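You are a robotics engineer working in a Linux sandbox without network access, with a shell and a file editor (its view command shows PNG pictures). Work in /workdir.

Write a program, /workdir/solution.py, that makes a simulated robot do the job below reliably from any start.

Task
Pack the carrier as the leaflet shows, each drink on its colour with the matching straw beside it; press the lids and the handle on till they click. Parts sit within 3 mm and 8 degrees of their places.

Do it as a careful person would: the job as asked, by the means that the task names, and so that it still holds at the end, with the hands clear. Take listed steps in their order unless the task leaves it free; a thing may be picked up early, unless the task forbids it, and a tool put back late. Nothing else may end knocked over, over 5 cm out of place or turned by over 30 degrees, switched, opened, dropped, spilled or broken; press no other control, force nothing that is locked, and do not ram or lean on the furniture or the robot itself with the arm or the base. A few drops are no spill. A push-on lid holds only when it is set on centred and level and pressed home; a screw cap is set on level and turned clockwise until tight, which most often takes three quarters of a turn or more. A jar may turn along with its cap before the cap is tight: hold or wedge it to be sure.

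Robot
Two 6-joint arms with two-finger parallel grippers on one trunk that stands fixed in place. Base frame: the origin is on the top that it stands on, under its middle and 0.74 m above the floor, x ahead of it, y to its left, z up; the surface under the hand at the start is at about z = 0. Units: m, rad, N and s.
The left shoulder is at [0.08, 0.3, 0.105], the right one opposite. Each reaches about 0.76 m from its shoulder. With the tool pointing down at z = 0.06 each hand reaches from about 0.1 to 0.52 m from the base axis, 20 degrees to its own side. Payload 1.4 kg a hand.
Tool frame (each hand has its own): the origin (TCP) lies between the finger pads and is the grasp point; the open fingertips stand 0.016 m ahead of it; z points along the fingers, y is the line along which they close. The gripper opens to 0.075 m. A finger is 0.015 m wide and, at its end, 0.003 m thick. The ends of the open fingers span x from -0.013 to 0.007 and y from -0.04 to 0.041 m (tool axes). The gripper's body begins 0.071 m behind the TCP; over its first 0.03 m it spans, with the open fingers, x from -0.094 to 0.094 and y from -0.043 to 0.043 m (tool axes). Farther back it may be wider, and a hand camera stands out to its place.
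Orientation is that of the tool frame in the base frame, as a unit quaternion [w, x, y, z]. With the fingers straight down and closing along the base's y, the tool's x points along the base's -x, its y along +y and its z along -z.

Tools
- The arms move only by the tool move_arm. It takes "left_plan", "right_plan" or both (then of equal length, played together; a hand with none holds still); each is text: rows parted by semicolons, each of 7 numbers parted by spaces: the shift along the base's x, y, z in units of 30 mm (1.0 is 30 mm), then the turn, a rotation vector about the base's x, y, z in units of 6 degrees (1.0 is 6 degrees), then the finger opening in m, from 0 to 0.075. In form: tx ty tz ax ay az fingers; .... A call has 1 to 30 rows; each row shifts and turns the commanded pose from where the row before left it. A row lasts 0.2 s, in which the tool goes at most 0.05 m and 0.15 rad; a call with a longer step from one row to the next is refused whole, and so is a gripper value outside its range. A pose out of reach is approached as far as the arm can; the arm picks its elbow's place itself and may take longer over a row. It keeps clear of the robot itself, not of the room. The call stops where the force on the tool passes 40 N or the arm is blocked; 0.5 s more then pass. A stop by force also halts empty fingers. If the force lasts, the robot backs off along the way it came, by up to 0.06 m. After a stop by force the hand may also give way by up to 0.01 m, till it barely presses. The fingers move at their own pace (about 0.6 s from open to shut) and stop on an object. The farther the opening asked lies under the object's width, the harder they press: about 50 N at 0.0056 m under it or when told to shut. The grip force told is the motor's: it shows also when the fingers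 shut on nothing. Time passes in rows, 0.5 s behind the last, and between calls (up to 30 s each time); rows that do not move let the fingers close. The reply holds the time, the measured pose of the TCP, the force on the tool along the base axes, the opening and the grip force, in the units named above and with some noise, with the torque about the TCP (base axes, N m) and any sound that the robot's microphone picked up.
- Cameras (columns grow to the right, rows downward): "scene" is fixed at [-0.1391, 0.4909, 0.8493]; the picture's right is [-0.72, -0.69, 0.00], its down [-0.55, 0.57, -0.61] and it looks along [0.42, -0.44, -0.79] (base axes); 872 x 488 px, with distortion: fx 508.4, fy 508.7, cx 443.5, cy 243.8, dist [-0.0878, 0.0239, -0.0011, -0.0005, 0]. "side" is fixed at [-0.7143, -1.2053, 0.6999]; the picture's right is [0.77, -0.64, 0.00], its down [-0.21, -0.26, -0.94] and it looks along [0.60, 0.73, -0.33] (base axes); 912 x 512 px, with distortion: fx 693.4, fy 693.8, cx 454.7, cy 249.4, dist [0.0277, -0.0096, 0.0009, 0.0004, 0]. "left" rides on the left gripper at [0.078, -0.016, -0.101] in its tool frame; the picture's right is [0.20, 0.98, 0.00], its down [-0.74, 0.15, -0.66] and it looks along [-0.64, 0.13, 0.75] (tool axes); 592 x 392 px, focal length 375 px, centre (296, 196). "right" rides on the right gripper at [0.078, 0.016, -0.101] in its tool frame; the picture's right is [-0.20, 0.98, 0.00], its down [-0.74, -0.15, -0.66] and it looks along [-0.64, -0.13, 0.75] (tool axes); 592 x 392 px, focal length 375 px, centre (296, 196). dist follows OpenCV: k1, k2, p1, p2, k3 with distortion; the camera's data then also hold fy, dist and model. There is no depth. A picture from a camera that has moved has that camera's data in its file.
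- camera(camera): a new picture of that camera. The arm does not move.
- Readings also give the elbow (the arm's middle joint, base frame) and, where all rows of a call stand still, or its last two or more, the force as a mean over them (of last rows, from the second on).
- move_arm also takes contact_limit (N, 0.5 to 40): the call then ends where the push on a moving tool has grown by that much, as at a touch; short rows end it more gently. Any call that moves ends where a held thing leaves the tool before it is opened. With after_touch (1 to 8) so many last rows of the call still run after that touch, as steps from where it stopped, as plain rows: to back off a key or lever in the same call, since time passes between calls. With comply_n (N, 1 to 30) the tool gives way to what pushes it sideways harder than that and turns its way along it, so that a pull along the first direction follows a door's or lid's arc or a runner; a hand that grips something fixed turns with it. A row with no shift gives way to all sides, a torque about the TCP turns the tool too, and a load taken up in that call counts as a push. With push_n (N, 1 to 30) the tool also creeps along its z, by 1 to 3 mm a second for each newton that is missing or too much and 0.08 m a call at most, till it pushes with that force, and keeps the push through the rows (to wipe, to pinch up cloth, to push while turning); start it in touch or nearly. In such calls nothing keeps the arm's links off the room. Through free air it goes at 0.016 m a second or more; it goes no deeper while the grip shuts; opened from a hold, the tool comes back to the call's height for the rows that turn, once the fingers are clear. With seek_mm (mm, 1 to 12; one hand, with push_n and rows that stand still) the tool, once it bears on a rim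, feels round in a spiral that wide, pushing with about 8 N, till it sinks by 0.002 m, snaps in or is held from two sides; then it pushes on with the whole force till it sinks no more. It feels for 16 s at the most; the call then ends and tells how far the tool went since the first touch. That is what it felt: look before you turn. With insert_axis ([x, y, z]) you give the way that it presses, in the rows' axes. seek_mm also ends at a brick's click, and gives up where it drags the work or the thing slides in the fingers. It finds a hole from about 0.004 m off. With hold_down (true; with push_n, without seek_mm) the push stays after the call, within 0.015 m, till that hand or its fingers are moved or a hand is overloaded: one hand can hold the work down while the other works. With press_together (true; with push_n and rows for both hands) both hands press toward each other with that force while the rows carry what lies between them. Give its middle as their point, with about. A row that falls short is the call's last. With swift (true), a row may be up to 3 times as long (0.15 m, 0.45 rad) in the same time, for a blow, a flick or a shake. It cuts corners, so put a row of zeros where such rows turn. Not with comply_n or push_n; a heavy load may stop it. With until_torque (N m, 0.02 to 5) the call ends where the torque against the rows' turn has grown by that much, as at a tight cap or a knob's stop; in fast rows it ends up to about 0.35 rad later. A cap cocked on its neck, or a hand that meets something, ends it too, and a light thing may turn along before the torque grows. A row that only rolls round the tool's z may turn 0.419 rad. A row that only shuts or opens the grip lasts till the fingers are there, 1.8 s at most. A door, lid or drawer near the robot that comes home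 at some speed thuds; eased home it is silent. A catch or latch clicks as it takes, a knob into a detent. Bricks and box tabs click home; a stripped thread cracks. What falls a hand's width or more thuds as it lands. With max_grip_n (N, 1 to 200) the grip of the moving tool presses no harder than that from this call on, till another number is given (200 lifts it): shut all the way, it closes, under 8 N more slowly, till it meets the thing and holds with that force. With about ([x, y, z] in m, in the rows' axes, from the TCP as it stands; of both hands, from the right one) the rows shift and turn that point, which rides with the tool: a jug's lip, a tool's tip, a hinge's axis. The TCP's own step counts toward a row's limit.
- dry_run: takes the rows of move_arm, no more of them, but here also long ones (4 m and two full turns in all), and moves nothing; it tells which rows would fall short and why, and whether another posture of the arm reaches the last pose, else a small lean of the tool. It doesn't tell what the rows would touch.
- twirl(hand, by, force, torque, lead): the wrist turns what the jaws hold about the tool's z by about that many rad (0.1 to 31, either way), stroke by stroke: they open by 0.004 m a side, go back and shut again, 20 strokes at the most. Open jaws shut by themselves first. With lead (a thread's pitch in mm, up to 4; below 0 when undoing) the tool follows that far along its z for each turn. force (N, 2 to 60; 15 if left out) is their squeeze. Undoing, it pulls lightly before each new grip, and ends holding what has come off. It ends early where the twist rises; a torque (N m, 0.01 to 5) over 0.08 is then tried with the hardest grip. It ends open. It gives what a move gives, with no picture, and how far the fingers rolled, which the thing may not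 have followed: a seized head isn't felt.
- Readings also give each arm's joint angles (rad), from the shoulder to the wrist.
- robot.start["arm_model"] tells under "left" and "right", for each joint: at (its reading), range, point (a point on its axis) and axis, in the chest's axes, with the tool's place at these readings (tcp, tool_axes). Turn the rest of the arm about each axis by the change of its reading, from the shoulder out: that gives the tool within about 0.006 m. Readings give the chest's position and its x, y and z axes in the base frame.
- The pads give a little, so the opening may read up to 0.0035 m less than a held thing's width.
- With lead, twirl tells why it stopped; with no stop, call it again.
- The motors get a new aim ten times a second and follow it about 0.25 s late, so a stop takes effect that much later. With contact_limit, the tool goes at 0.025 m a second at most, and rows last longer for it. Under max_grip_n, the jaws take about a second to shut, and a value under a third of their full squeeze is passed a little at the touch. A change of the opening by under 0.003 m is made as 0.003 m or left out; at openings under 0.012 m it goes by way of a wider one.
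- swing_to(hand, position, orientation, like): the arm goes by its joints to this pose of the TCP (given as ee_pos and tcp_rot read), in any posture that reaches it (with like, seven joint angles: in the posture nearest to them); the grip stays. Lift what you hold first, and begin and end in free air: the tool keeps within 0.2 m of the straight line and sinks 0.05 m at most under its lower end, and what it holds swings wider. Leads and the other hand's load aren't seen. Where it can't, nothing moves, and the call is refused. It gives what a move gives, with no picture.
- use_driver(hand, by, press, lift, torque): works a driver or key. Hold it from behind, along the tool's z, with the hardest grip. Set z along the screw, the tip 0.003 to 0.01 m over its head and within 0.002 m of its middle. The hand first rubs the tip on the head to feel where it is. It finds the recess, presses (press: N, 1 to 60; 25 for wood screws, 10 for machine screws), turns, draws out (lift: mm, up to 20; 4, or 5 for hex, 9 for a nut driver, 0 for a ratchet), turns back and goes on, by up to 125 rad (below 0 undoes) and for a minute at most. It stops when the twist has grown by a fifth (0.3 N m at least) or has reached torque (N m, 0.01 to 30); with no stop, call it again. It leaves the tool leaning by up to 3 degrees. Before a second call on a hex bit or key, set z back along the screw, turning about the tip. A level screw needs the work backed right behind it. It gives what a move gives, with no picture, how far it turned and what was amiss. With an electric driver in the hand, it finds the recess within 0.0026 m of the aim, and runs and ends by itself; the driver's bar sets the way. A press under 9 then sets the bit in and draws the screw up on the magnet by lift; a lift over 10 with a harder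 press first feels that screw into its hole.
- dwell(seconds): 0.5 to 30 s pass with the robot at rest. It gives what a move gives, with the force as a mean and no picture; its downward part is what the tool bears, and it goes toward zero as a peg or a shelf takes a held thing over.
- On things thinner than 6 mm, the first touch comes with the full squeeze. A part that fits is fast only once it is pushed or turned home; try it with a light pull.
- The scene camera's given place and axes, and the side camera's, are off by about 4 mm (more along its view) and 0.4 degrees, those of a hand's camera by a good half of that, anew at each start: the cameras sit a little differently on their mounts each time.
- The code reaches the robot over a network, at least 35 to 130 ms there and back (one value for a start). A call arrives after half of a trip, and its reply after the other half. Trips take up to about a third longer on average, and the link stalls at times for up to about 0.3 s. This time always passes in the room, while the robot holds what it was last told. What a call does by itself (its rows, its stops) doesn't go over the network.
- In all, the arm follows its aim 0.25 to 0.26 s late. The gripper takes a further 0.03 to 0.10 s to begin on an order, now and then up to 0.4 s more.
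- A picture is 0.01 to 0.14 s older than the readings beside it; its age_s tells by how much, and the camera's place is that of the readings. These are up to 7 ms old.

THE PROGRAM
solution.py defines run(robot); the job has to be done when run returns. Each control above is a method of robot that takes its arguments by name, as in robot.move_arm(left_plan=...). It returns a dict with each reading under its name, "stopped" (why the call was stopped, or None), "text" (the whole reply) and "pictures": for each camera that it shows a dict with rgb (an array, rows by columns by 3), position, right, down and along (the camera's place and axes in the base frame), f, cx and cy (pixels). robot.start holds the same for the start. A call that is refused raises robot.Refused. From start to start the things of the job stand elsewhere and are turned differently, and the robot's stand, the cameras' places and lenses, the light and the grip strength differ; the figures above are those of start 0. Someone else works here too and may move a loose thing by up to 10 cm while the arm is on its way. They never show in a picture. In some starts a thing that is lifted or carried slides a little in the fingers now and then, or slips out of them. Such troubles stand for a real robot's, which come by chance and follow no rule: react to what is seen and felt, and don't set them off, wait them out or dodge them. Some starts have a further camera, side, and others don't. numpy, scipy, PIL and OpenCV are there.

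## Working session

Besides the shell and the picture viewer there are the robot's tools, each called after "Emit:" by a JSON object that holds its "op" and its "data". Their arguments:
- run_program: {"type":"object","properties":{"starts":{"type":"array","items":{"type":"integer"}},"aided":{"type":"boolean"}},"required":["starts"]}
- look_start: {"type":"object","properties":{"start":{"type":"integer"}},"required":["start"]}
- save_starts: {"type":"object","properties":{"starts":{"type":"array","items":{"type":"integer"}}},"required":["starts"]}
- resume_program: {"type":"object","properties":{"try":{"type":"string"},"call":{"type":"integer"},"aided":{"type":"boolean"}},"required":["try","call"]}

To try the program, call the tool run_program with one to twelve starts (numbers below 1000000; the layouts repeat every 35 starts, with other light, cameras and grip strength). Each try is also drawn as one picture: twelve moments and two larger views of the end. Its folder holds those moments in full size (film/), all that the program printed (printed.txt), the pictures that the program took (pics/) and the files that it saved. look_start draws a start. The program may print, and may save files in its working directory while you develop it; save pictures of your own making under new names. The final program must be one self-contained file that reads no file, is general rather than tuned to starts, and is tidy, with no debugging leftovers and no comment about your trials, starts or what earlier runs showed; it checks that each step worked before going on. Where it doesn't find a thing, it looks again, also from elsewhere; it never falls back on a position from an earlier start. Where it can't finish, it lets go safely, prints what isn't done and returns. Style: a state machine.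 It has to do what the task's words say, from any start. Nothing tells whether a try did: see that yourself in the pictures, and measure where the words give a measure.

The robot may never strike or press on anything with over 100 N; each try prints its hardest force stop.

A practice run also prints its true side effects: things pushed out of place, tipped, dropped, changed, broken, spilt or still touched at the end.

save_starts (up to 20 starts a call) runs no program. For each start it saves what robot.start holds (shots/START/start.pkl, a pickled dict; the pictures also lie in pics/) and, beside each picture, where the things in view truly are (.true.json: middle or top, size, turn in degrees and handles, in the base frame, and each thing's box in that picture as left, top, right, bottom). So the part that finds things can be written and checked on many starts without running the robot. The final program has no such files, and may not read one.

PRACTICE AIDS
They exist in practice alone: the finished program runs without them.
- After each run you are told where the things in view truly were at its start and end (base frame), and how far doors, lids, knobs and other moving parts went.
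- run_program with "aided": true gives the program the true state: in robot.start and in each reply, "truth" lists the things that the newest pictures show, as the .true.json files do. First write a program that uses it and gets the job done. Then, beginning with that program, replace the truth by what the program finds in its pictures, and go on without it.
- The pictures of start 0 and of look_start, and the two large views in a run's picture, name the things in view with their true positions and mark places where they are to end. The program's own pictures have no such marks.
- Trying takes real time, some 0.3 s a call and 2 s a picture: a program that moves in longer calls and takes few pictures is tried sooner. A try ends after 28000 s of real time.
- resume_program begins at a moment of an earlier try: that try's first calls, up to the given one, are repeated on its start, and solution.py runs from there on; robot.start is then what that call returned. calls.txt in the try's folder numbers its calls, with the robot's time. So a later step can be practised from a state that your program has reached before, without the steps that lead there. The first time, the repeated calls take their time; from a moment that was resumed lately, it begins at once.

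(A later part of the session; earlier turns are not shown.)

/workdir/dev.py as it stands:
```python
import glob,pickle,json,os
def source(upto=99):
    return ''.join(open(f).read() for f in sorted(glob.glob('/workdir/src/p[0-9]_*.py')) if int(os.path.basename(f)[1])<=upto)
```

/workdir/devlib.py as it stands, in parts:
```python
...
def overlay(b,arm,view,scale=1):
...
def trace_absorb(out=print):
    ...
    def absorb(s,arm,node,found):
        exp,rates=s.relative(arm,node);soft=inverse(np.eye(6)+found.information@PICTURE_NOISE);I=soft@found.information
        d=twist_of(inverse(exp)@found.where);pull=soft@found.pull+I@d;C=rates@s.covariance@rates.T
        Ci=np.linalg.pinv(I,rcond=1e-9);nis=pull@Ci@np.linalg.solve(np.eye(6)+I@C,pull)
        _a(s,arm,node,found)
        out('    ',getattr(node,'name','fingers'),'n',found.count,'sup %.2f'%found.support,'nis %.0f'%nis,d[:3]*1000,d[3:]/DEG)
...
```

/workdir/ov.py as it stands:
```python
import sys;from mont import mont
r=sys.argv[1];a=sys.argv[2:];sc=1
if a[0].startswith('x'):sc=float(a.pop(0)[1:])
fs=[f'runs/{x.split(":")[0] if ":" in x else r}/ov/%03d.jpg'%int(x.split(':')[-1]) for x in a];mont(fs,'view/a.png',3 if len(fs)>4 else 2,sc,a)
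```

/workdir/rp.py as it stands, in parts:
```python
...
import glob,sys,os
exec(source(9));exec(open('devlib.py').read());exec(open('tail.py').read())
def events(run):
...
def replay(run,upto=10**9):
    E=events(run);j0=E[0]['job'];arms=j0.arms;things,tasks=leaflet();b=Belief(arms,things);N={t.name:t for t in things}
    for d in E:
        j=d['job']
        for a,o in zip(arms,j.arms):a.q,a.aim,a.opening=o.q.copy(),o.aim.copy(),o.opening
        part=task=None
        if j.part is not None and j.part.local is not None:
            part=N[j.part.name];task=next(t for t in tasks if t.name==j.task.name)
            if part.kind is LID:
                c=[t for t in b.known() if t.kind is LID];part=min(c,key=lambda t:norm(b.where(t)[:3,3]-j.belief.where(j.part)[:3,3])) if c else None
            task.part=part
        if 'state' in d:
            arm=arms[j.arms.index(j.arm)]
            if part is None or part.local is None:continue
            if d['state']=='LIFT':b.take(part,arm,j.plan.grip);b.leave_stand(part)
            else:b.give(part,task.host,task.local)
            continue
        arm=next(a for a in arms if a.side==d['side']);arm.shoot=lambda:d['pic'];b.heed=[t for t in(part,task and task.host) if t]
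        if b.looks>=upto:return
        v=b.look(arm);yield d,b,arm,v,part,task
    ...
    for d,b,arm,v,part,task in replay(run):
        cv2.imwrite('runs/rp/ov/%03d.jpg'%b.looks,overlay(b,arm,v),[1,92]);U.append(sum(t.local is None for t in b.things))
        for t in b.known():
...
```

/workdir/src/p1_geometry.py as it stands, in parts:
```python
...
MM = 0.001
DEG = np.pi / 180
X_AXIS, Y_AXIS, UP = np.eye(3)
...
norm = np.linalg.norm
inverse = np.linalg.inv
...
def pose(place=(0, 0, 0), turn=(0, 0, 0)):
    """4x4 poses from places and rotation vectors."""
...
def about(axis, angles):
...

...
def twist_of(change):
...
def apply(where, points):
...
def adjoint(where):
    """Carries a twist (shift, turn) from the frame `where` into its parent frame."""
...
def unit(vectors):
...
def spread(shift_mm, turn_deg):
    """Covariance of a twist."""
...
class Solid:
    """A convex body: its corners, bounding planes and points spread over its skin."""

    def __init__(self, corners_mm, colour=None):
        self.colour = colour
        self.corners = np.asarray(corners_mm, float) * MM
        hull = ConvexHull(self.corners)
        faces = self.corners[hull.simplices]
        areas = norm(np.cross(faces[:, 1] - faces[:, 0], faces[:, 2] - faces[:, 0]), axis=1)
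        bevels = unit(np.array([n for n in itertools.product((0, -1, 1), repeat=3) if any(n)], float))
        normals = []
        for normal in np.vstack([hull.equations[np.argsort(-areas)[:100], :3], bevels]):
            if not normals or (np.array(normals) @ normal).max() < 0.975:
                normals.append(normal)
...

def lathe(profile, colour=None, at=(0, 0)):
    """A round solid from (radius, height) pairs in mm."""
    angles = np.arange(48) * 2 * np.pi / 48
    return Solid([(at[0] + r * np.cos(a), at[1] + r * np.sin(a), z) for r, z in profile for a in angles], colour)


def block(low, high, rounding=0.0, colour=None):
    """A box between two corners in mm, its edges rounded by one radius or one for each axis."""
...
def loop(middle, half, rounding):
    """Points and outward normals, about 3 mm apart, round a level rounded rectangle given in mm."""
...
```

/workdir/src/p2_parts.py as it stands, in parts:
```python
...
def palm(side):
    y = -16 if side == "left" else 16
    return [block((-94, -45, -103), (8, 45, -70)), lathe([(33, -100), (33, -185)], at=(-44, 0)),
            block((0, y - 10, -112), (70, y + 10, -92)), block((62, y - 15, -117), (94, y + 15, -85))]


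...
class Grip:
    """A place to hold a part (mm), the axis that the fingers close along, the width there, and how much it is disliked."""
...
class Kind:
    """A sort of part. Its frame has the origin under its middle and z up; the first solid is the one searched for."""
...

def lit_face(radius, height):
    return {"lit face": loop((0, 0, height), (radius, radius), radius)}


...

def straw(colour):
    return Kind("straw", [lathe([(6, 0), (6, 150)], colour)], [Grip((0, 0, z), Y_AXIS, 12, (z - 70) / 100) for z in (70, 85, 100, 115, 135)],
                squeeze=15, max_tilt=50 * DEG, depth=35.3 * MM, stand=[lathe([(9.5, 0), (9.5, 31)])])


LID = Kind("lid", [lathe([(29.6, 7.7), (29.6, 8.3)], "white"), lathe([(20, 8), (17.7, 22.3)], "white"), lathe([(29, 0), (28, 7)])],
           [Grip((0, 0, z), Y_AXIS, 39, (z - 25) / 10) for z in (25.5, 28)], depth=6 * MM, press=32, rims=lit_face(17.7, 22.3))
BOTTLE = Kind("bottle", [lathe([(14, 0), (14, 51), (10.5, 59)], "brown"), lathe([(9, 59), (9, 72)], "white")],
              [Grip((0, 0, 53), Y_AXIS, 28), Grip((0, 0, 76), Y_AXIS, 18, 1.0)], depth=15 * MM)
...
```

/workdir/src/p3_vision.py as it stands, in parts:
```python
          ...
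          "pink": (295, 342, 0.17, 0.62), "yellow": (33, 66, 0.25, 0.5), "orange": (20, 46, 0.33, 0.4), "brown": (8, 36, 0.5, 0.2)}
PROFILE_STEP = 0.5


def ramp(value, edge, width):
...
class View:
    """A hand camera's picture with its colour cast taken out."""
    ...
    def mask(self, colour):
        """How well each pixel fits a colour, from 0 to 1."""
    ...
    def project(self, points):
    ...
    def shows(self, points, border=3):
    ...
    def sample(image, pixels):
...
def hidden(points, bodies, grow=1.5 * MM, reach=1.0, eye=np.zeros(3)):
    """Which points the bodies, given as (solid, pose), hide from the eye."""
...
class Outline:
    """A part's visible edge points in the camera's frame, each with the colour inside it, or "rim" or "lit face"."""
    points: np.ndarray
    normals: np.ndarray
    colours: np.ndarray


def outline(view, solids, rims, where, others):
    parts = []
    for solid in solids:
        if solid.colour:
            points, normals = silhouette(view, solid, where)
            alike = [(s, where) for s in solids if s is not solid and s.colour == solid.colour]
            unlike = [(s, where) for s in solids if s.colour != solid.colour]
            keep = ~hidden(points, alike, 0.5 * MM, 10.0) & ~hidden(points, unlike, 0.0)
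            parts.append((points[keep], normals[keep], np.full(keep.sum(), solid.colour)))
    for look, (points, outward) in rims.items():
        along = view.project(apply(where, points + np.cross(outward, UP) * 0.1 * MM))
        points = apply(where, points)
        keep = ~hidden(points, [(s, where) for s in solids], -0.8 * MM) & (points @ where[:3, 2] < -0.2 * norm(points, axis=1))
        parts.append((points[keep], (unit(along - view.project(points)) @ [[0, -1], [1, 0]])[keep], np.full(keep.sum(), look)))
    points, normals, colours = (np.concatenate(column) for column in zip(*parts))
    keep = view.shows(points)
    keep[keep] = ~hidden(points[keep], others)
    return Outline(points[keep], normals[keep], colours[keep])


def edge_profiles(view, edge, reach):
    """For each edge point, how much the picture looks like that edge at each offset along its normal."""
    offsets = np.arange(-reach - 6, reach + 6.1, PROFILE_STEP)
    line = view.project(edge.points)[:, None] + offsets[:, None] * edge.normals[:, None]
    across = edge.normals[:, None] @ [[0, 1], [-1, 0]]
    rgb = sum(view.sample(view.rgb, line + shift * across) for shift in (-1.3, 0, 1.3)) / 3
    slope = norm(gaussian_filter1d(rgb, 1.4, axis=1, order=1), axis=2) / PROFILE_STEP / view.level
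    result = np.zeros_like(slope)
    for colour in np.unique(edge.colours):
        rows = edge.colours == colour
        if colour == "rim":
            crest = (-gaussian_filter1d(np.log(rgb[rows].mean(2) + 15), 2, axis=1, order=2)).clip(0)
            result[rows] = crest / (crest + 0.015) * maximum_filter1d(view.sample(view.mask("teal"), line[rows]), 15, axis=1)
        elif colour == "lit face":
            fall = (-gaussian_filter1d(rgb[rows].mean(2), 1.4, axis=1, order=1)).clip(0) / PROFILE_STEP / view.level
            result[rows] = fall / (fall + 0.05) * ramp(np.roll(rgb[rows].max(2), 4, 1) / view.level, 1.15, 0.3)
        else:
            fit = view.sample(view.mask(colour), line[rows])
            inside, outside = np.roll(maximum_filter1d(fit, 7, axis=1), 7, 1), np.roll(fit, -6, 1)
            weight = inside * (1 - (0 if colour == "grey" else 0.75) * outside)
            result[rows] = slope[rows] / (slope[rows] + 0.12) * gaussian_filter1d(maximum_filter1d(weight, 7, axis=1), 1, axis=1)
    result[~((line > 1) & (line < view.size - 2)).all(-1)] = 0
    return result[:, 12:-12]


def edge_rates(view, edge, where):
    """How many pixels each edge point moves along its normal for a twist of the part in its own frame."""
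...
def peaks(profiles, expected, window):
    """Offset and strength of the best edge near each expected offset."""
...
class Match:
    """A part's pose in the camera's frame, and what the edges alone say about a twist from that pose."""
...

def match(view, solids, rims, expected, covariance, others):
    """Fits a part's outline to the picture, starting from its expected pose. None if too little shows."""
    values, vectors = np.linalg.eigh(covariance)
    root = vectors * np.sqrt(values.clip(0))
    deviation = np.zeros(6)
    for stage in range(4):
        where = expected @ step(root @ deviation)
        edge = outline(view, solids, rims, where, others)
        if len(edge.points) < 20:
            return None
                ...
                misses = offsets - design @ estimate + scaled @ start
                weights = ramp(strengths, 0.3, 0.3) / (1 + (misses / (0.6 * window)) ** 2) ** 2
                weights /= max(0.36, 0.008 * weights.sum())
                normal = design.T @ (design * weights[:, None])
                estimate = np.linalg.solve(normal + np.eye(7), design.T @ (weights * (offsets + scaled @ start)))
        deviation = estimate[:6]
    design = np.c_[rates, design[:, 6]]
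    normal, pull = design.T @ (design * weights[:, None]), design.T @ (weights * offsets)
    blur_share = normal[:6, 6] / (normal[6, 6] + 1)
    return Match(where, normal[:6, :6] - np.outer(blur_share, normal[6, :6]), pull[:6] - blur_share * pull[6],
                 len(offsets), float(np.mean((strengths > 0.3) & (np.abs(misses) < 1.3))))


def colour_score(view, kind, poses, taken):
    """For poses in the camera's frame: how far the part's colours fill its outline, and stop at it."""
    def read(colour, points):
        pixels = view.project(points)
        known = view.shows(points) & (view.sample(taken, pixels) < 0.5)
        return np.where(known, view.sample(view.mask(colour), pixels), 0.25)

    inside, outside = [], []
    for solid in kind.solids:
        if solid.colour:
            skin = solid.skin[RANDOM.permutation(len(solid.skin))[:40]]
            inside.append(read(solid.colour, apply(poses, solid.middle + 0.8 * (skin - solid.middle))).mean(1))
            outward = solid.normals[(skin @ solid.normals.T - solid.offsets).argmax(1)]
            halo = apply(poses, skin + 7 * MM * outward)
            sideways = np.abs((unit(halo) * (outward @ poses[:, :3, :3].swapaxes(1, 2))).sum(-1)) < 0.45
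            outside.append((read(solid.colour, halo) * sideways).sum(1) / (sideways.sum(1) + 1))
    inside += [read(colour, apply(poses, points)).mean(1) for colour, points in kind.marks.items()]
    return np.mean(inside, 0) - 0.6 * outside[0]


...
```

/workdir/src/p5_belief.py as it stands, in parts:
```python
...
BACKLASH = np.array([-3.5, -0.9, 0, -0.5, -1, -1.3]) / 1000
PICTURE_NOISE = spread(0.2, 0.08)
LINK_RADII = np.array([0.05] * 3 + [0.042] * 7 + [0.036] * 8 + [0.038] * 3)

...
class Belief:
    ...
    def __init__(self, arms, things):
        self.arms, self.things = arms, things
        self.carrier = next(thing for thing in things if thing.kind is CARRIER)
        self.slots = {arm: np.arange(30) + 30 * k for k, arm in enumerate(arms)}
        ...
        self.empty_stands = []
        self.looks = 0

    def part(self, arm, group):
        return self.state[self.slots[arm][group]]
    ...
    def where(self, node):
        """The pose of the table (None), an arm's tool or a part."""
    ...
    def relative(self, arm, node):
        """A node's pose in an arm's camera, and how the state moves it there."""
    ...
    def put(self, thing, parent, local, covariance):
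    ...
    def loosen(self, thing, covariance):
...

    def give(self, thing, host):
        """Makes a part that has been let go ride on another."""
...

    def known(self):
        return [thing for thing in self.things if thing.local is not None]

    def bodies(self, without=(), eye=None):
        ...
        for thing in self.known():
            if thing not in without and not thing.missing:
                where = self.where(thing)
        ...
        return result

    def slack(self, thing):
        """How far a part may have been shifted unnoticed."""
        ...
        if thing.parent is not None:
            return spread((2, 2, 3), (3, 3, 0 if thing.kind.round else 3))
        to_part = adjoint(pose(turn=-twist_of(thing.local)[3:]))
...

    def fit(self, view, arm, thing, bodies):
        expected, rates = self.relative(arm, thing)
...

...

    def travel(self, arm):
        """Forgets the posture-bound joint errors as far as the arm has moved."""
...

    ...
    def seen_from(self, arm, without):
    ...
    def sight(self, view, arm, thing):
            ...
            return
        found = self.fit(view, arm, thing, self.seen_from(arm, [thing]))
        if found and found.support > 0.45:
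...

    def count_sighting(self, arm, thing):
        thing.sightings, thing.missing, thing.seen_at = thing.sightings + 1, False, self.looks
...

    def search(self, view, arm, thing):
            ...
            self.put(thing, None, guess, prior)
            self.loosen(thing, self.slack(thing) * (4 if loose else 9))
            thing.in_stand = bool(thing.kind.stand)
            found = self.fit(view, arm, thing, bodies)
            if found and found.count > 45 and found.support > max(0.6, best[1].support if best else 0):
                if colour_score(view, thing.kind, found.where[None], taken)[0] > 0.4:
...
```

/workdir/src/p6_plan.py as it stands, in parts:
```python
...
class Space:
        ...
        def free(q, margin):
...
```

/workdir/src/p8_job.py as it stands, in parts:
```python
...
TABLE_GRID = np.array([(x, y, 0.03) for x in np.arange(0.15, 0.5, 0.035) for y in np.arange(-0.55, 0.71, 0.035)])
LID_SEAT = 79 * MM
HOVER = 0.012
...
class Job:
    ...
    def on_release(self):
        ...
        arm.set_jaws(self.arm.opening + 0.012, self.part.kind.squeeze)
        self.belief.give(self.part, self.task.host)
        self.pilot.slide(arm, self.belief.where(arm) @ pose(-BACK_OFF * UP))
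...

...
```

View /workdir/view/a.png

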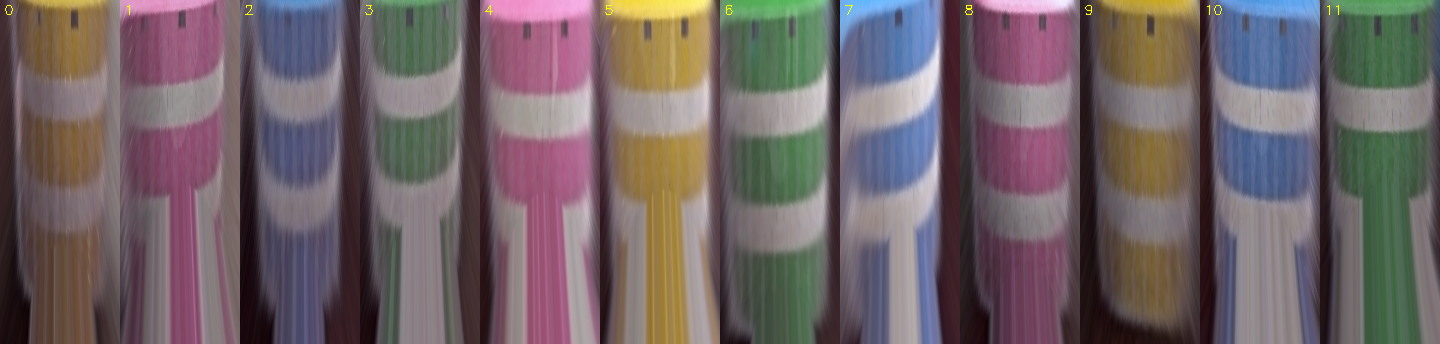

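```bash
cd /workdir; cat > ed.py <<'EOF'
def sub(f,*pairs):
    import glob
    p=glob.glob(f'/workdir/src/{f}*')[0] if f[0]=='p' and f[1].isdigit() else '/workdir/'+f;s=open(p).read()
    for a,b in zip(pairs[::2],pairs[1::2]):
        assert s.count(a)==1,(s.count(a),a[:80]);s=s.replace(a,b)
    open(p,'w').write(s)
def cut(f,start,end,new):
    import glob
    p=glob.glob(f'/workdir/src/{f}*')[0] if f[0]=='p' and f[1].isdigit() else '/workdir/'+f;s=open(p).read()
    assert s.count(start)==1,(s.count(start),start);i=s.index(start);j=len(s) if end is None else s.index(end,i+1);open(p,'w').write(s[:i]+new+s[j:])
EOF
python - <<'EOF'
from ed import *
sub('p1','''    """A convex body: its corners, bounding planes and points spread over its skin."""

    def __init__(self, corners_mm, colour=None):
        self.colour = colour
''','''    """A convex body: its corners, bounding planes and points spread over its skin. One with a colour is
    looked for in pictures; `look` tells how its edges show, if not by that colour."""

    def __init__(self, corners_mm, colour=None, look=None):
        self.colour, self.look = colour, look or colour
''','def lathe(profile, colour=None, at=(0, 0)):','def lathe(profile, colour=None, look=None, at=(0, 0)):',
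'for r, z in profile for a in angles], colour)','for r, z in profile for a in angles], colour, look)')
cut('p2','def lit_face','def straw','''def circles(*rings):
    """Points and outward normals of level circles, each given as (radius, height)."""
    return [np.vstack(column) for column in zip(*(loop((0, 0, z), (r, r), r) for r, z in rings))]


def drink(colour):
    solids = [lathe([(22.3, 0), (26.6, 76)], colour, "plain"), lathe([(26.6, 76), (27, 81.4)]), lathe([(20, 80), (23, 85)])]
    rims = {"plain": circles((26.2, 81.4)), "richer": circles((23.3, 24), (24.8, 52.5)), "paler": circles((23.9, 35.5), (25.4, 63.5))}
    return Kind("drink", solids, [Grip((0, 0, 72), Y_AXIS, 52)], squeeze=15, max_tilt=10 * DEG, depth=19 * MM, rims=rims)


''')
cut('p2','LID = Kind','BOTTLE =','''LID = Kind("lid", [lathe([(29.6, 0), (29.6, 8)], "white", "grey"), lathe([(20, 8), (17.7, 22.3)], "white", "grey")],
           [Grip((0, 0, z), Y_AXIS, 39, (z - 25) / 10) for z in (25.5, 28)], depth=6 * MM, press=32,
           rims={"lit face": circles((17.7, 22.3), (29.6, 8))})
''')
sub('p2','block((-94, -45, -103), (8, 45, -70))','block((-94, -45, -103), (11, 45, -69))')
sub('p3','np.full(keep.sum(), solid.colour)))','np.full(keep.sum(), solid.look)))',
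'''each with the colour inside it, or "rim" or "lit face"."""''','''each with the colour inside it or another of the looks below."""''',
'''        elif colour == "lit face":''','''        elif colour == "plain":
            result[rows] = slope[rows] / (slope[rows] + 0.05)
        elif colour in ("richer", "paler"):
            chroma = np.ptp(rgb[rows], axis=2) / (rgb[rows].max(2) + 15)
            change = (gaussian_filter1d(chroma, 1.6, axis=1, order=1) * (1 if colour == "richer" else -1)).clip(0) / PROFILE_STEP
            result[rows] = change / (change + 0.04)
        elif colour == "lit face":''',
'''        keep = ~hidden(points, [(s, where) for s in solids], -0.8 * MM) & (points @ where[:3, 2] < -0.2 * norm(points, axis=1))
''','''        if look in ("richer", "paler"):
            keep = (outward @ where[:3, :3].T * unit(points)).sum(1) < -0.3
        else:
            keep = ~hidden(points, [(s, where) for s in solids], -0.8 * MM) & (points @ where[:3, 2] < -0.2 * norm(points, axis=1))
''',
'def match(view, solids, rims, expected, covariance, others):\n    """Fits a part\'s outline to the picture, starting from its expected pose. None if too little shows."""',
'def match(view, solids, rims, expected, covariance, others, blur=1.0):\n    """Fits a part\'s outline to the picture, starting from its expected pose. None if too little shows.\n    `blur` scales how far the outline itself may be wrong."""')
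cut('p3','    blur_share = normal','def colour_score','''    share = normal[:6, 6] / (normal[6, 6] + 1)
    information, pull = normal[:6, :6] - np.outer(share, normal[6, :6]), pull[:6] - share * pull[6]
    middle = edge.points.mean(0)
    sight_line = np.r_[middle @ where[:3, :3], 0, 0, 0]
    to_part = adjoint(pose(apply(inverse(where), middle[None])[0]))
    noise = to_part @ (PICTURE_NOISE + (blur - 1) * SHAPE_NOISE) @ to_part.T + (blur - 1) * 0.012 ** 2 * np.outer(sight_line, sight_line)
    soften = inverse(np.eye(6) + information @ noise)
    return Match(where, soften @ information, soften @ pull, len(offsets), float(np.mean((strengths > 0.3) & (np.abs(misses) < 1.5))))


''')
sub('p3','PROFILE_STEP = 0.5\n','PROFILE_STEP = 0.5\nPICTURE_NOISE, SHAPE_NOISE = spread(0.2, 0.08), spread(0.3, 0.6)\n',
'others, blur=1.0):','others, rough=False):','`blur` scales how far the outline itself may be wrong.','A rough outline is trusted less, above all for its distance.',
'(blur - 1) * SHAPE_NOISE','rough * SHAPE_NOISE','(blur - 1) * 0.012','rough * 0.012')
sub('p5','PICTURE_NOISE = spread(0.2, 0.08)\n','')
cut('p5','    def give(','    def known','''    def give(self, thing, host, seat):
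        """Makes a part that has been let go ride on another, in its seat."""
        turn = inverse(self.where(host) @ seat) @ self.where(thing)
        seat = seat @ about(UP, np.pi * (turn[0, 0] < 0))
        self.put(thing, host, seat, spread((0.7, 0.7, 0.3), (0.4, 0.4, 0 if thing.kind.round else 0.5)))

''')
cut('p5','    def fit(','    def travel','''    def fit(self, view, arm, thing, bodies, slack=0):
        expected, rates = self.relative(arm, thing)
        covariance = rates @ self.covariance @ rates.T + PICTURE_NOISE + slack
        return match(view, thing.solids, thing.kind.rims, expected, covariance, bodies, rough=thing is not self.carrier)

    def evidence(self, arm, thing, found, slack):
        """The log likelihood of a match, but for a constant, if the part may have shifted by `slack`."""
        expected, rates = self.relative(arm, thing)
        covariance = rates @ self.covariance @ rates.T + slack
        pull = found.pull + found.information @ twist_of(inverse(expected) @ found.where)
        blend = np.eye(6) + found.information @ covariance
        return 0.5 * pull @ covariance @ np.linalg.solve(blend, pull) - 0.5 * np.linalg.slogdet(blend)[1]

    def absorb(self, arm, node, found):
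        """Takes a match into the state."""
        start = self.state.copy()
        for _ in range(3):
            expected, rates = self.relative(arm, node)
            pull = found.pull + found.information @ (twist_of(inverse(expected) @ found.where) + rates @ (self.state - start))
            gain = self.covariance @ rates.T @ inverse(np.eye(6) + found.information @ rates @ self.covariance @ rates.T)
            self.state = start + gain @ pull
        self.covariance -= gain @ found.information @ rates @ self.covariance
        self.covariance = (self.covariance + self.covariance.T) / 2

''')
cut('p5','        found = self.fit(view, arm, thing, self.seen_from(arm, [thing]))','    def count_sighting','''        bodies, slack = self.seen_from(arm, [thing]), self.slack(thing)
        found = self.fit(view, arm, thing, bodies)
        if found is None:
            return
        if thing in self.heed or thing.parent is None and found.support < 0.85:
            shifted = self.fit(view, arm, thing, bodies, slack)
            if (shifted and shifted.count > 40 and shifted.support > max(0.6, found.support - 0.02)
                    and self.evidence(arm, thing, shifted, slack) > self.evidence(arm, thing, shifted, 0) + 4):
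                self.loosen(thing, slack)
                found = shifted
        filled = colour_fill(view, thing.kind, found.where, bodies)
        if found.support > 0.45 and filled > 0.15:
            self.absorb(arm, thing, found)
            self.count_sighting(arm, thing)
        elif found.count > 50 and filled < 0.3:
            thing.missing = True

''')
sub('p5','''            found = self.fit(view, arm, thing, bodies)
            if found and found.count > 45''','''            found = self.fit(view, arm, thing, bodies)
            if found and found.count > 45''','self.loosen(thing, self.slack(thing) * (4 if loose else 9))','self.loosen(thing, self.slack(thing) * (5 if loose else 10))',
'''        self.looks = 0
''','''        self.looks = 0
        self.heed = []      # parts that are checked for small shifts in every picture
''','if thing not in without and not thing.missing:','if thing not in without and not (thing.missing and thing.parent is None):',
'return spread((2, 2, 3), (3, 3, 0 if thing.kind.round else 3))','return spread((2, 2, 4), (4, 4, 0 if thing.kind.round else 3))')
sub('p3','def colour_score(','''def colour_fill(view, kind, where, others):
    """The share of a part's visible body that has its colour; a half if little of it shows."""
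    fits = []
    for solid in kind.solids:
        if solid.colour:
            points = apply(where, solid.middle + 0.8 * (solid.skin - solid.middle))
            points = points[view.shows(points)]
            points = points[~hidden(points, others)]
            if len(points):
                fits += list(view.sample(view.mask(solid.colour), view.project(points)[None])[0])
    return (sum(fits) + 1.5) / (len(fits) + 3)


def colour_score(''')
sub('p8','self.belief.give(self.part, self.task.host)','self.belief.give(self.part, self.task.host, self.task.local)')
sub('devlib.py',"soft=inverse(np.eye(6)+found.information@PICTURE_NOISE)","soft=np.eye(6)")
sub('rp.py',"b.heed=[t for t in(part,task and task.host) if t]","b.heed=[part]")
EOF
cat > fit2.py <<'EOF'
# linear shape refit of round parts from logged looks (part on tray or just lifted)
from rp import *
kindname=sys.argv[1];S=[]
for run in sys.argv[2:]:
  for d in events(run):
    j=d['job'];b=j.belief
    if 'pic' not in d or b.looks<6:continue
    arm=next(a for a in j.arms if a.side==d['side'])
    for t in b.known():
        if t.kind.name!=kindname or isinstance(t.parent,Thing) or t.sightings<3:continue
        w,rates=b.relative(arm,t)
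        if norm(w[:3,3])>.3 or w[2,3]<.05:continue
        S.append((View(d['pic']),t.kind.solids[0].colour,w,rates@b.covariance@rates.T+(spread((2,2,.3),.2) if t.parent is None else spread(1.5,1.5)),b.seen_from(arm,[t])))
if kindname=='drink':
    P=np.array([[22.3,0],[26.6,76],[26.2,81.4],[23.3,24],[24.8,52.5],[23.9,35.5],[25.4,63.5]]);free=np.ones_like(P);free[1,1]=0
    def build(P,c):return [lathe(P[:2],c,'plain'),lathe([P[1],(27,P[2,1])]),lathe([(20,80),(23,85)])],{'plain':circles(P[2]),'richer':circles(*P[3:5]),'paler':circles(*P[5:])}
else:
    P=np.array([[29.6,0],[29.6,8],[20,8],[17.7,22.3],[17.7,22.3],[29.6,8]]);free=np.ones_like(P);free[2,1]=0
    def build(P,c):return [lathe(P[:2],c,'grey'),lathe(P[2:4],c,'grey')],{'lit face':circles(*P[4:])}
for it in range(4):
    H=np.eye(P.size)/1.5**2;g=np.zeros(P.size);sup=[];cache={};n=0;per={}
    for v,c,w,C,others in S:
        if c not in cache:cache[c]=build(P,c)
        so,ri=cache[c];m=match(v,so,ri,w,C,others)
        if m is None or m.count<60:continue
        sup.append(m.support)
        if m.support<.4:continue
        e=outline(v,so,ri,m.where,others)
        if len(e.points)<40:continue
        R=edge_rates(v,e,m.where);o,s=peaks(edge_profiles(v,e,5),np.zeros(len(R)),2.5);L=apply(inverse(m.where),e.points)*1000;r=norm(L[:,:2],axis=1)
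        dr=(R[:,:2]*unit(L[:,:2])).sum(1)*MM;dz=R[:,2]*MM;D=np.zeros((len(R),len(P),2))
        for i in range(len(R)):
            sil=e.colours[i]=='grey' or e.colours[i]=='plain' and L[i,2]<78
            if sil:
                k=0 if kindname=='drink' or r[i]>25 else 2;f=np.clip((L[i,2]-P[k,1])/(P[k+1,1]-P[k,1]),0,1);D[i,k]=(1-f)*np.r_[dr[i],dz[i]];D[i,k+1]=f*np.r_[dr[i],dz[i]];k+=f>.5
            else:
                k0=2 if kindname=='drink' else 4;k=k0+norm(P[k0:]-[r[i],L[i,2]],axis=1).argmin();D[i,k]=dr[i],dz[i]
            per.setdefault(int(k),[]).append((s[i]>.3)&(abs(o[i])<1.5))
        D=(D*free).reshape(len(R),-1);W=ramp(s,.3,.3)/(1+(o/1.5)**2)**2;W/=max(.36,.008*W.sum());A=np.c_[R,D];N=A.T@(A*W[:,None]);q=A.T@(W*o)
        Ci=inverse(C+PICTURE_NOISE);N[:6,:6]+=Ci;q[:6]+=Ci@twist_of(inverse(m.where)@w);K=N[6:,:6]@inverse(N[:6,:6]);H+=N[6:,6:]-K@N[:6,6:];g+=q[6:]-K@q[:6];n+=1
    P=P+np.linalg.solve(H,g).reshape(P.shape)*1.3;print(n,'sup',np.percentile(sup,[5,25,50])*100,P.round(2).tolist(),{k:round(np.mean(x),2).item() for k,x in sorted(per.items())})
EOF
python fit2.py drink 010_start2 010_start5 010_start8 & python fit2.py lid 010_start2 010_start5 010_start8; wait
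```

```text
55 sup [81.3 85.1 90.6] [[29.61, -0.21], [29.65, 8.3], [21.33, 8.0], [17.78, 22.22], [17.81, 22.16], [29.72, 8.09]] {0: 0.91, 1: 0.98, 3: 0.98, 4: 0.77, 5: 0.88}
55 sup [81.1 85.4 91.1] [[29.6, -0.14], [29.63, 8.29], [23.16, 8.0], [17.77, 22.24], [17.8, 22.18], [29.7, 8.12]] {0: 0.91, 1: 0.98, 3: 0.98, 4: 0.79, 5: 0.88}
56 sup [81.1 85.5 90.6] [[29.6, -0.16], [29.64, 8.28], [24.93, 8.0], [17.75, 22.24], [17.8, 22.18], [29.7, 8.11]] {0: 0.91, 1: 0.98, 3: 0.98, 4: 0.78, 5: 0.88}
56 sup [81.1 85.7 91.1] [[29.6, -0.16], [29.64, 8.25], [26.4, 8.0], [17.77, 22.23], [17.8, 22.17], [29.7, 8.1]] {0: 0.91, 1: 0.98, 3: 0.99, 4: 0.78, 5: 0.89}
116 sup [74.  79.6 84.4] [[21.6, -0.07], [26.49, 76.0], [26.08, 81.45], [22.81, 22.54], [24.34, 51.6], [23.33, 34.56], [24.8, 62.77]] {0: 0.71, 1: 0.8, 2: 0.88, 3: 0.6, 4: 0.94, 5: 0.87, 6: 0.97}
116 sup [85.7 91.6 94.6] [[21.45, 1.28], [26.47, 76.0], [26.07, 81.42], [22.18, 21.08], [24.09, 51.13], [22.84, 33.61], [24.75, 62.56]] {0: 0.89, 1: 0.88, 2: 0.95, 3: 0.91, 4: 0.99, 5: 0.97, 6: 1.0}
116 sup [91.5 95.4 97.3] [[21.49, 1.11], [26.45, 76.0], [26.07, 81.41], [22.22, 21.17], [24.14, 51.17], [22.86, 33.62], [24.77, 62.57]] {0: 0.98, 1: 0.9, 2: 0.95, 3: 0.97, 4: 0.99, 5: 0.98, 6: 1.0}
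116 sup [90.5 95.2 97.2] [[21.49, 1.14], [26.46, 76.0], [26.07, 81.41], [22.23, 21.16], [24.13, 51.15], [22.86, 33.62], [24.77, 62.56]] {0: 0.98, 1: 0.89, 2: 0.95, 3: 0.97, 4: 0.99, 5: 0.98, 6: 1.0}
```

```bash
cd /workdir; python - <<'EOF'
from ed import *
sub('p2','lathe([(22.3, 0), (26.6, 76)], colour, "plain"), lathe([(26.6, 76), (27, 81.4)])','lathe([(21.5, 1.1), (26.5, 76)], colour, "plain"), lathe([(26.5, 76), (27, 81.4)])',
'circles((26.2, 81.4)), "richer": circles((23.3, 24), (24.8, 52.5)), "paler": circles((23.9, 35.5), (25.4, 63.5))','circles((26.1, 81.4)), "richer": circles((22.2, 21.2), (24.1, 51.15)), "paler": circles((22.9, 33.6), (24.8, 62.55))',
'lathe([(29.6, 0), (29.6, 8)], "white", "grey"), lathe([(20, 8), (17.7, 22.3)], "white", "grey")','lathe([(29.6, 0), (29.6, 8.3)], "white", "grey"), lathe([(21, 8), (17.8, 22.2)], "white", "grey")',
'circles((17.7, 22.3), (29.6, 8))','circles((17.8, 22.2), (29.7, 8.1))')
sub('p8','LID_SEAT = 79 * MM','LID_SEAT = 78.5 * MM')
EOF
(python rp.py 010_start2; python rp.py 010_start8) > o1.txt & python rp.py 010_start5; wait; cat o1.txt
```

```text
010_start5 unknown [16, 16, 12, 12, 9, 5, 4, 4, 4, 4, 4, 4, 4, 4, 4, 3, 1, 1, 1, 1, 1, 1, 1, 1, 1, 1, 1, 1, 1, 1, 1, 1, 1, 1, 1, 1, 1, 1, 1, 1, 1, 1, 1, 1, 1, 1, 1, 1, 1, 1, 1, 1, 1, 1, 1, 1, 1, 1, 1, 1, 1, 1, 1, 1, 1, 0] [] missing {}
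   drink 9 mean [-0.6  0.3  1.5 -0.1] rms [0.9 0.8 1.6 0.4] worst [-1.3  1.9  1.1 -0.2 54. ]
   lid 18 mean [-0.  -0.1 -1.2  0. ] rms [0.4 0.3 1.3 0.7] worst [-1.1  0.7 -1.   0.6 91. ]
010_start2 unknown [16, 16, 14, 11, 9, 7, 6, 5, 4, 4, 4, 4, 4, 4, 4, 3, 3, 3, 3, 3, 3, 3, 3, 3, 2, 2, 0] [] missing {'green drink': [19, 20, 21, 22, 50, 51, 52, 53, 54], 'yellow drink': [42, 43, 44]}
   drink 8 mean [-0.2  1.8  1.1  0.2] rms [0.9 3.7 1.2 0.3] worst [-1.4  7.6  0.9  0.4 42. ]
010_start8 unknown [16, 16, 15, 13, 11, 4, 3, 3, 1, 1, 1, 1, 1, 1, 1, 1, 1, 1, 1, 0] [] missing {'pink drink': [14], 'yellow drink': [23], 'bottle': [23, 24, 25, 26, 27, 28, 29, 30]}
   drink 9 mean [ 0.2  0.   1.3 -0.1] rms [0.5 0.2 1.3 0.4] worst [ 0.9 -0.3  1.  -0.5 47. ]
```

```bash
cd /workdir; cat > an13.py <<'EOF'
from rp import *
run=sys.argv[1];prev=set()
for d,b,arm,v,part,task in replay(run,int(sys.argv[2])):
    cv2.imwrite('runs/rp/ov/%03d.jpg'%b.looks,overlay(b,arm,v),[1,92])
    now={t.name for t in b.known()};print(b.looks,arm.side[0],sorted(now-prev),end='; ');prev=now
EOF
python an13.py 010_start5 34; echo; python an13.py 010_start8 22; echo; python an13.py 010_start2 55; python ov.py rp 19 42 50 8 9 11 12 13 14
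```

```text
1 l []; 2 r []; 3 l ['carrier', 'lid 1', 'lid 2', 'lid 4']; 4 r []; 5 r ['blue drink', 'handle', 'lid 3']; 6 l ['bottle', 'ice pack', 'pink drink', 'yellow drink']; 7 r ['yellow straw']; 8 r []; 9 l []; 10 l []; 11 l []; 12 r []; 13 r []; 14 r []; 15 l []; 16 l ['green drink']; 17 l ['blue straw', 'green straw']; 18 l []; 19 r []; 20 l []; 21 r []; 22 r []; 23 l []; 24 r []; 25 r []; 26 r []; 27 l []; 28 l []; 29 r []; 30 l []; 31 r []; 32 r []; 33 r []; 34 l []; 
1 l []; 2 r []; 3 r ['carrier']; 4 l ['pink drink', 'yellow drink']; 5 l ['ice pack', 'lid 4']; 6 r ['blue straw', 'green straw', 'lid 1', 'lid 2', 'lid 3', 'pink straw', 'yellow straw']; 7 r ['handle']; 8 l []; 9 r ['blue drink', 'green drink']; 10 r []; 11 r []; 12 l []; 13 l []; 14 l []; 15 l []; 16 l []; 17 r []; 18 l []; 19 r []; 20 l ['bottle']; 21 r []; 22 r []; 
1 l []; 2 r []; 3 l ['carrier', 'pink drink']; 4 r ['bottle', 'lid 1', 'yellow drink']; 5 r ['lid 2', 'lid 3']; 6 l ['green drink', 'lid 4']; 7 l ['ice pack']; 8 r ['blue drink']; 9 r ['yellow straw']; 10 r []; 11 l []; 12 l []; 13 l []; 14 r []; 15 r []; 16 r ['handle']; 17 l []; 18 l []; 19 l []; 20 l []; 21 r []; 22 r []; 23 l []; 24 l []; 25 r ['pink straw']; 26 l []; 27 l ['blue straw', 'green straw']; 28 l []; 29 l []; 30 l []; 31 l []; 32 l []; 33 l []; 34 l []; 35 r []; 36 l []; 37 l []; 38 l []; 39 l []; 40 l []; 41 l []; 42 l []; 43 l []; 44 r []; 45 l []; 46 l []; 47 l []; 48 l []; 49 l []; 50 l []; 51 l []; 52 l []; 53 l []; 54 l []; 55 l []; 
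```

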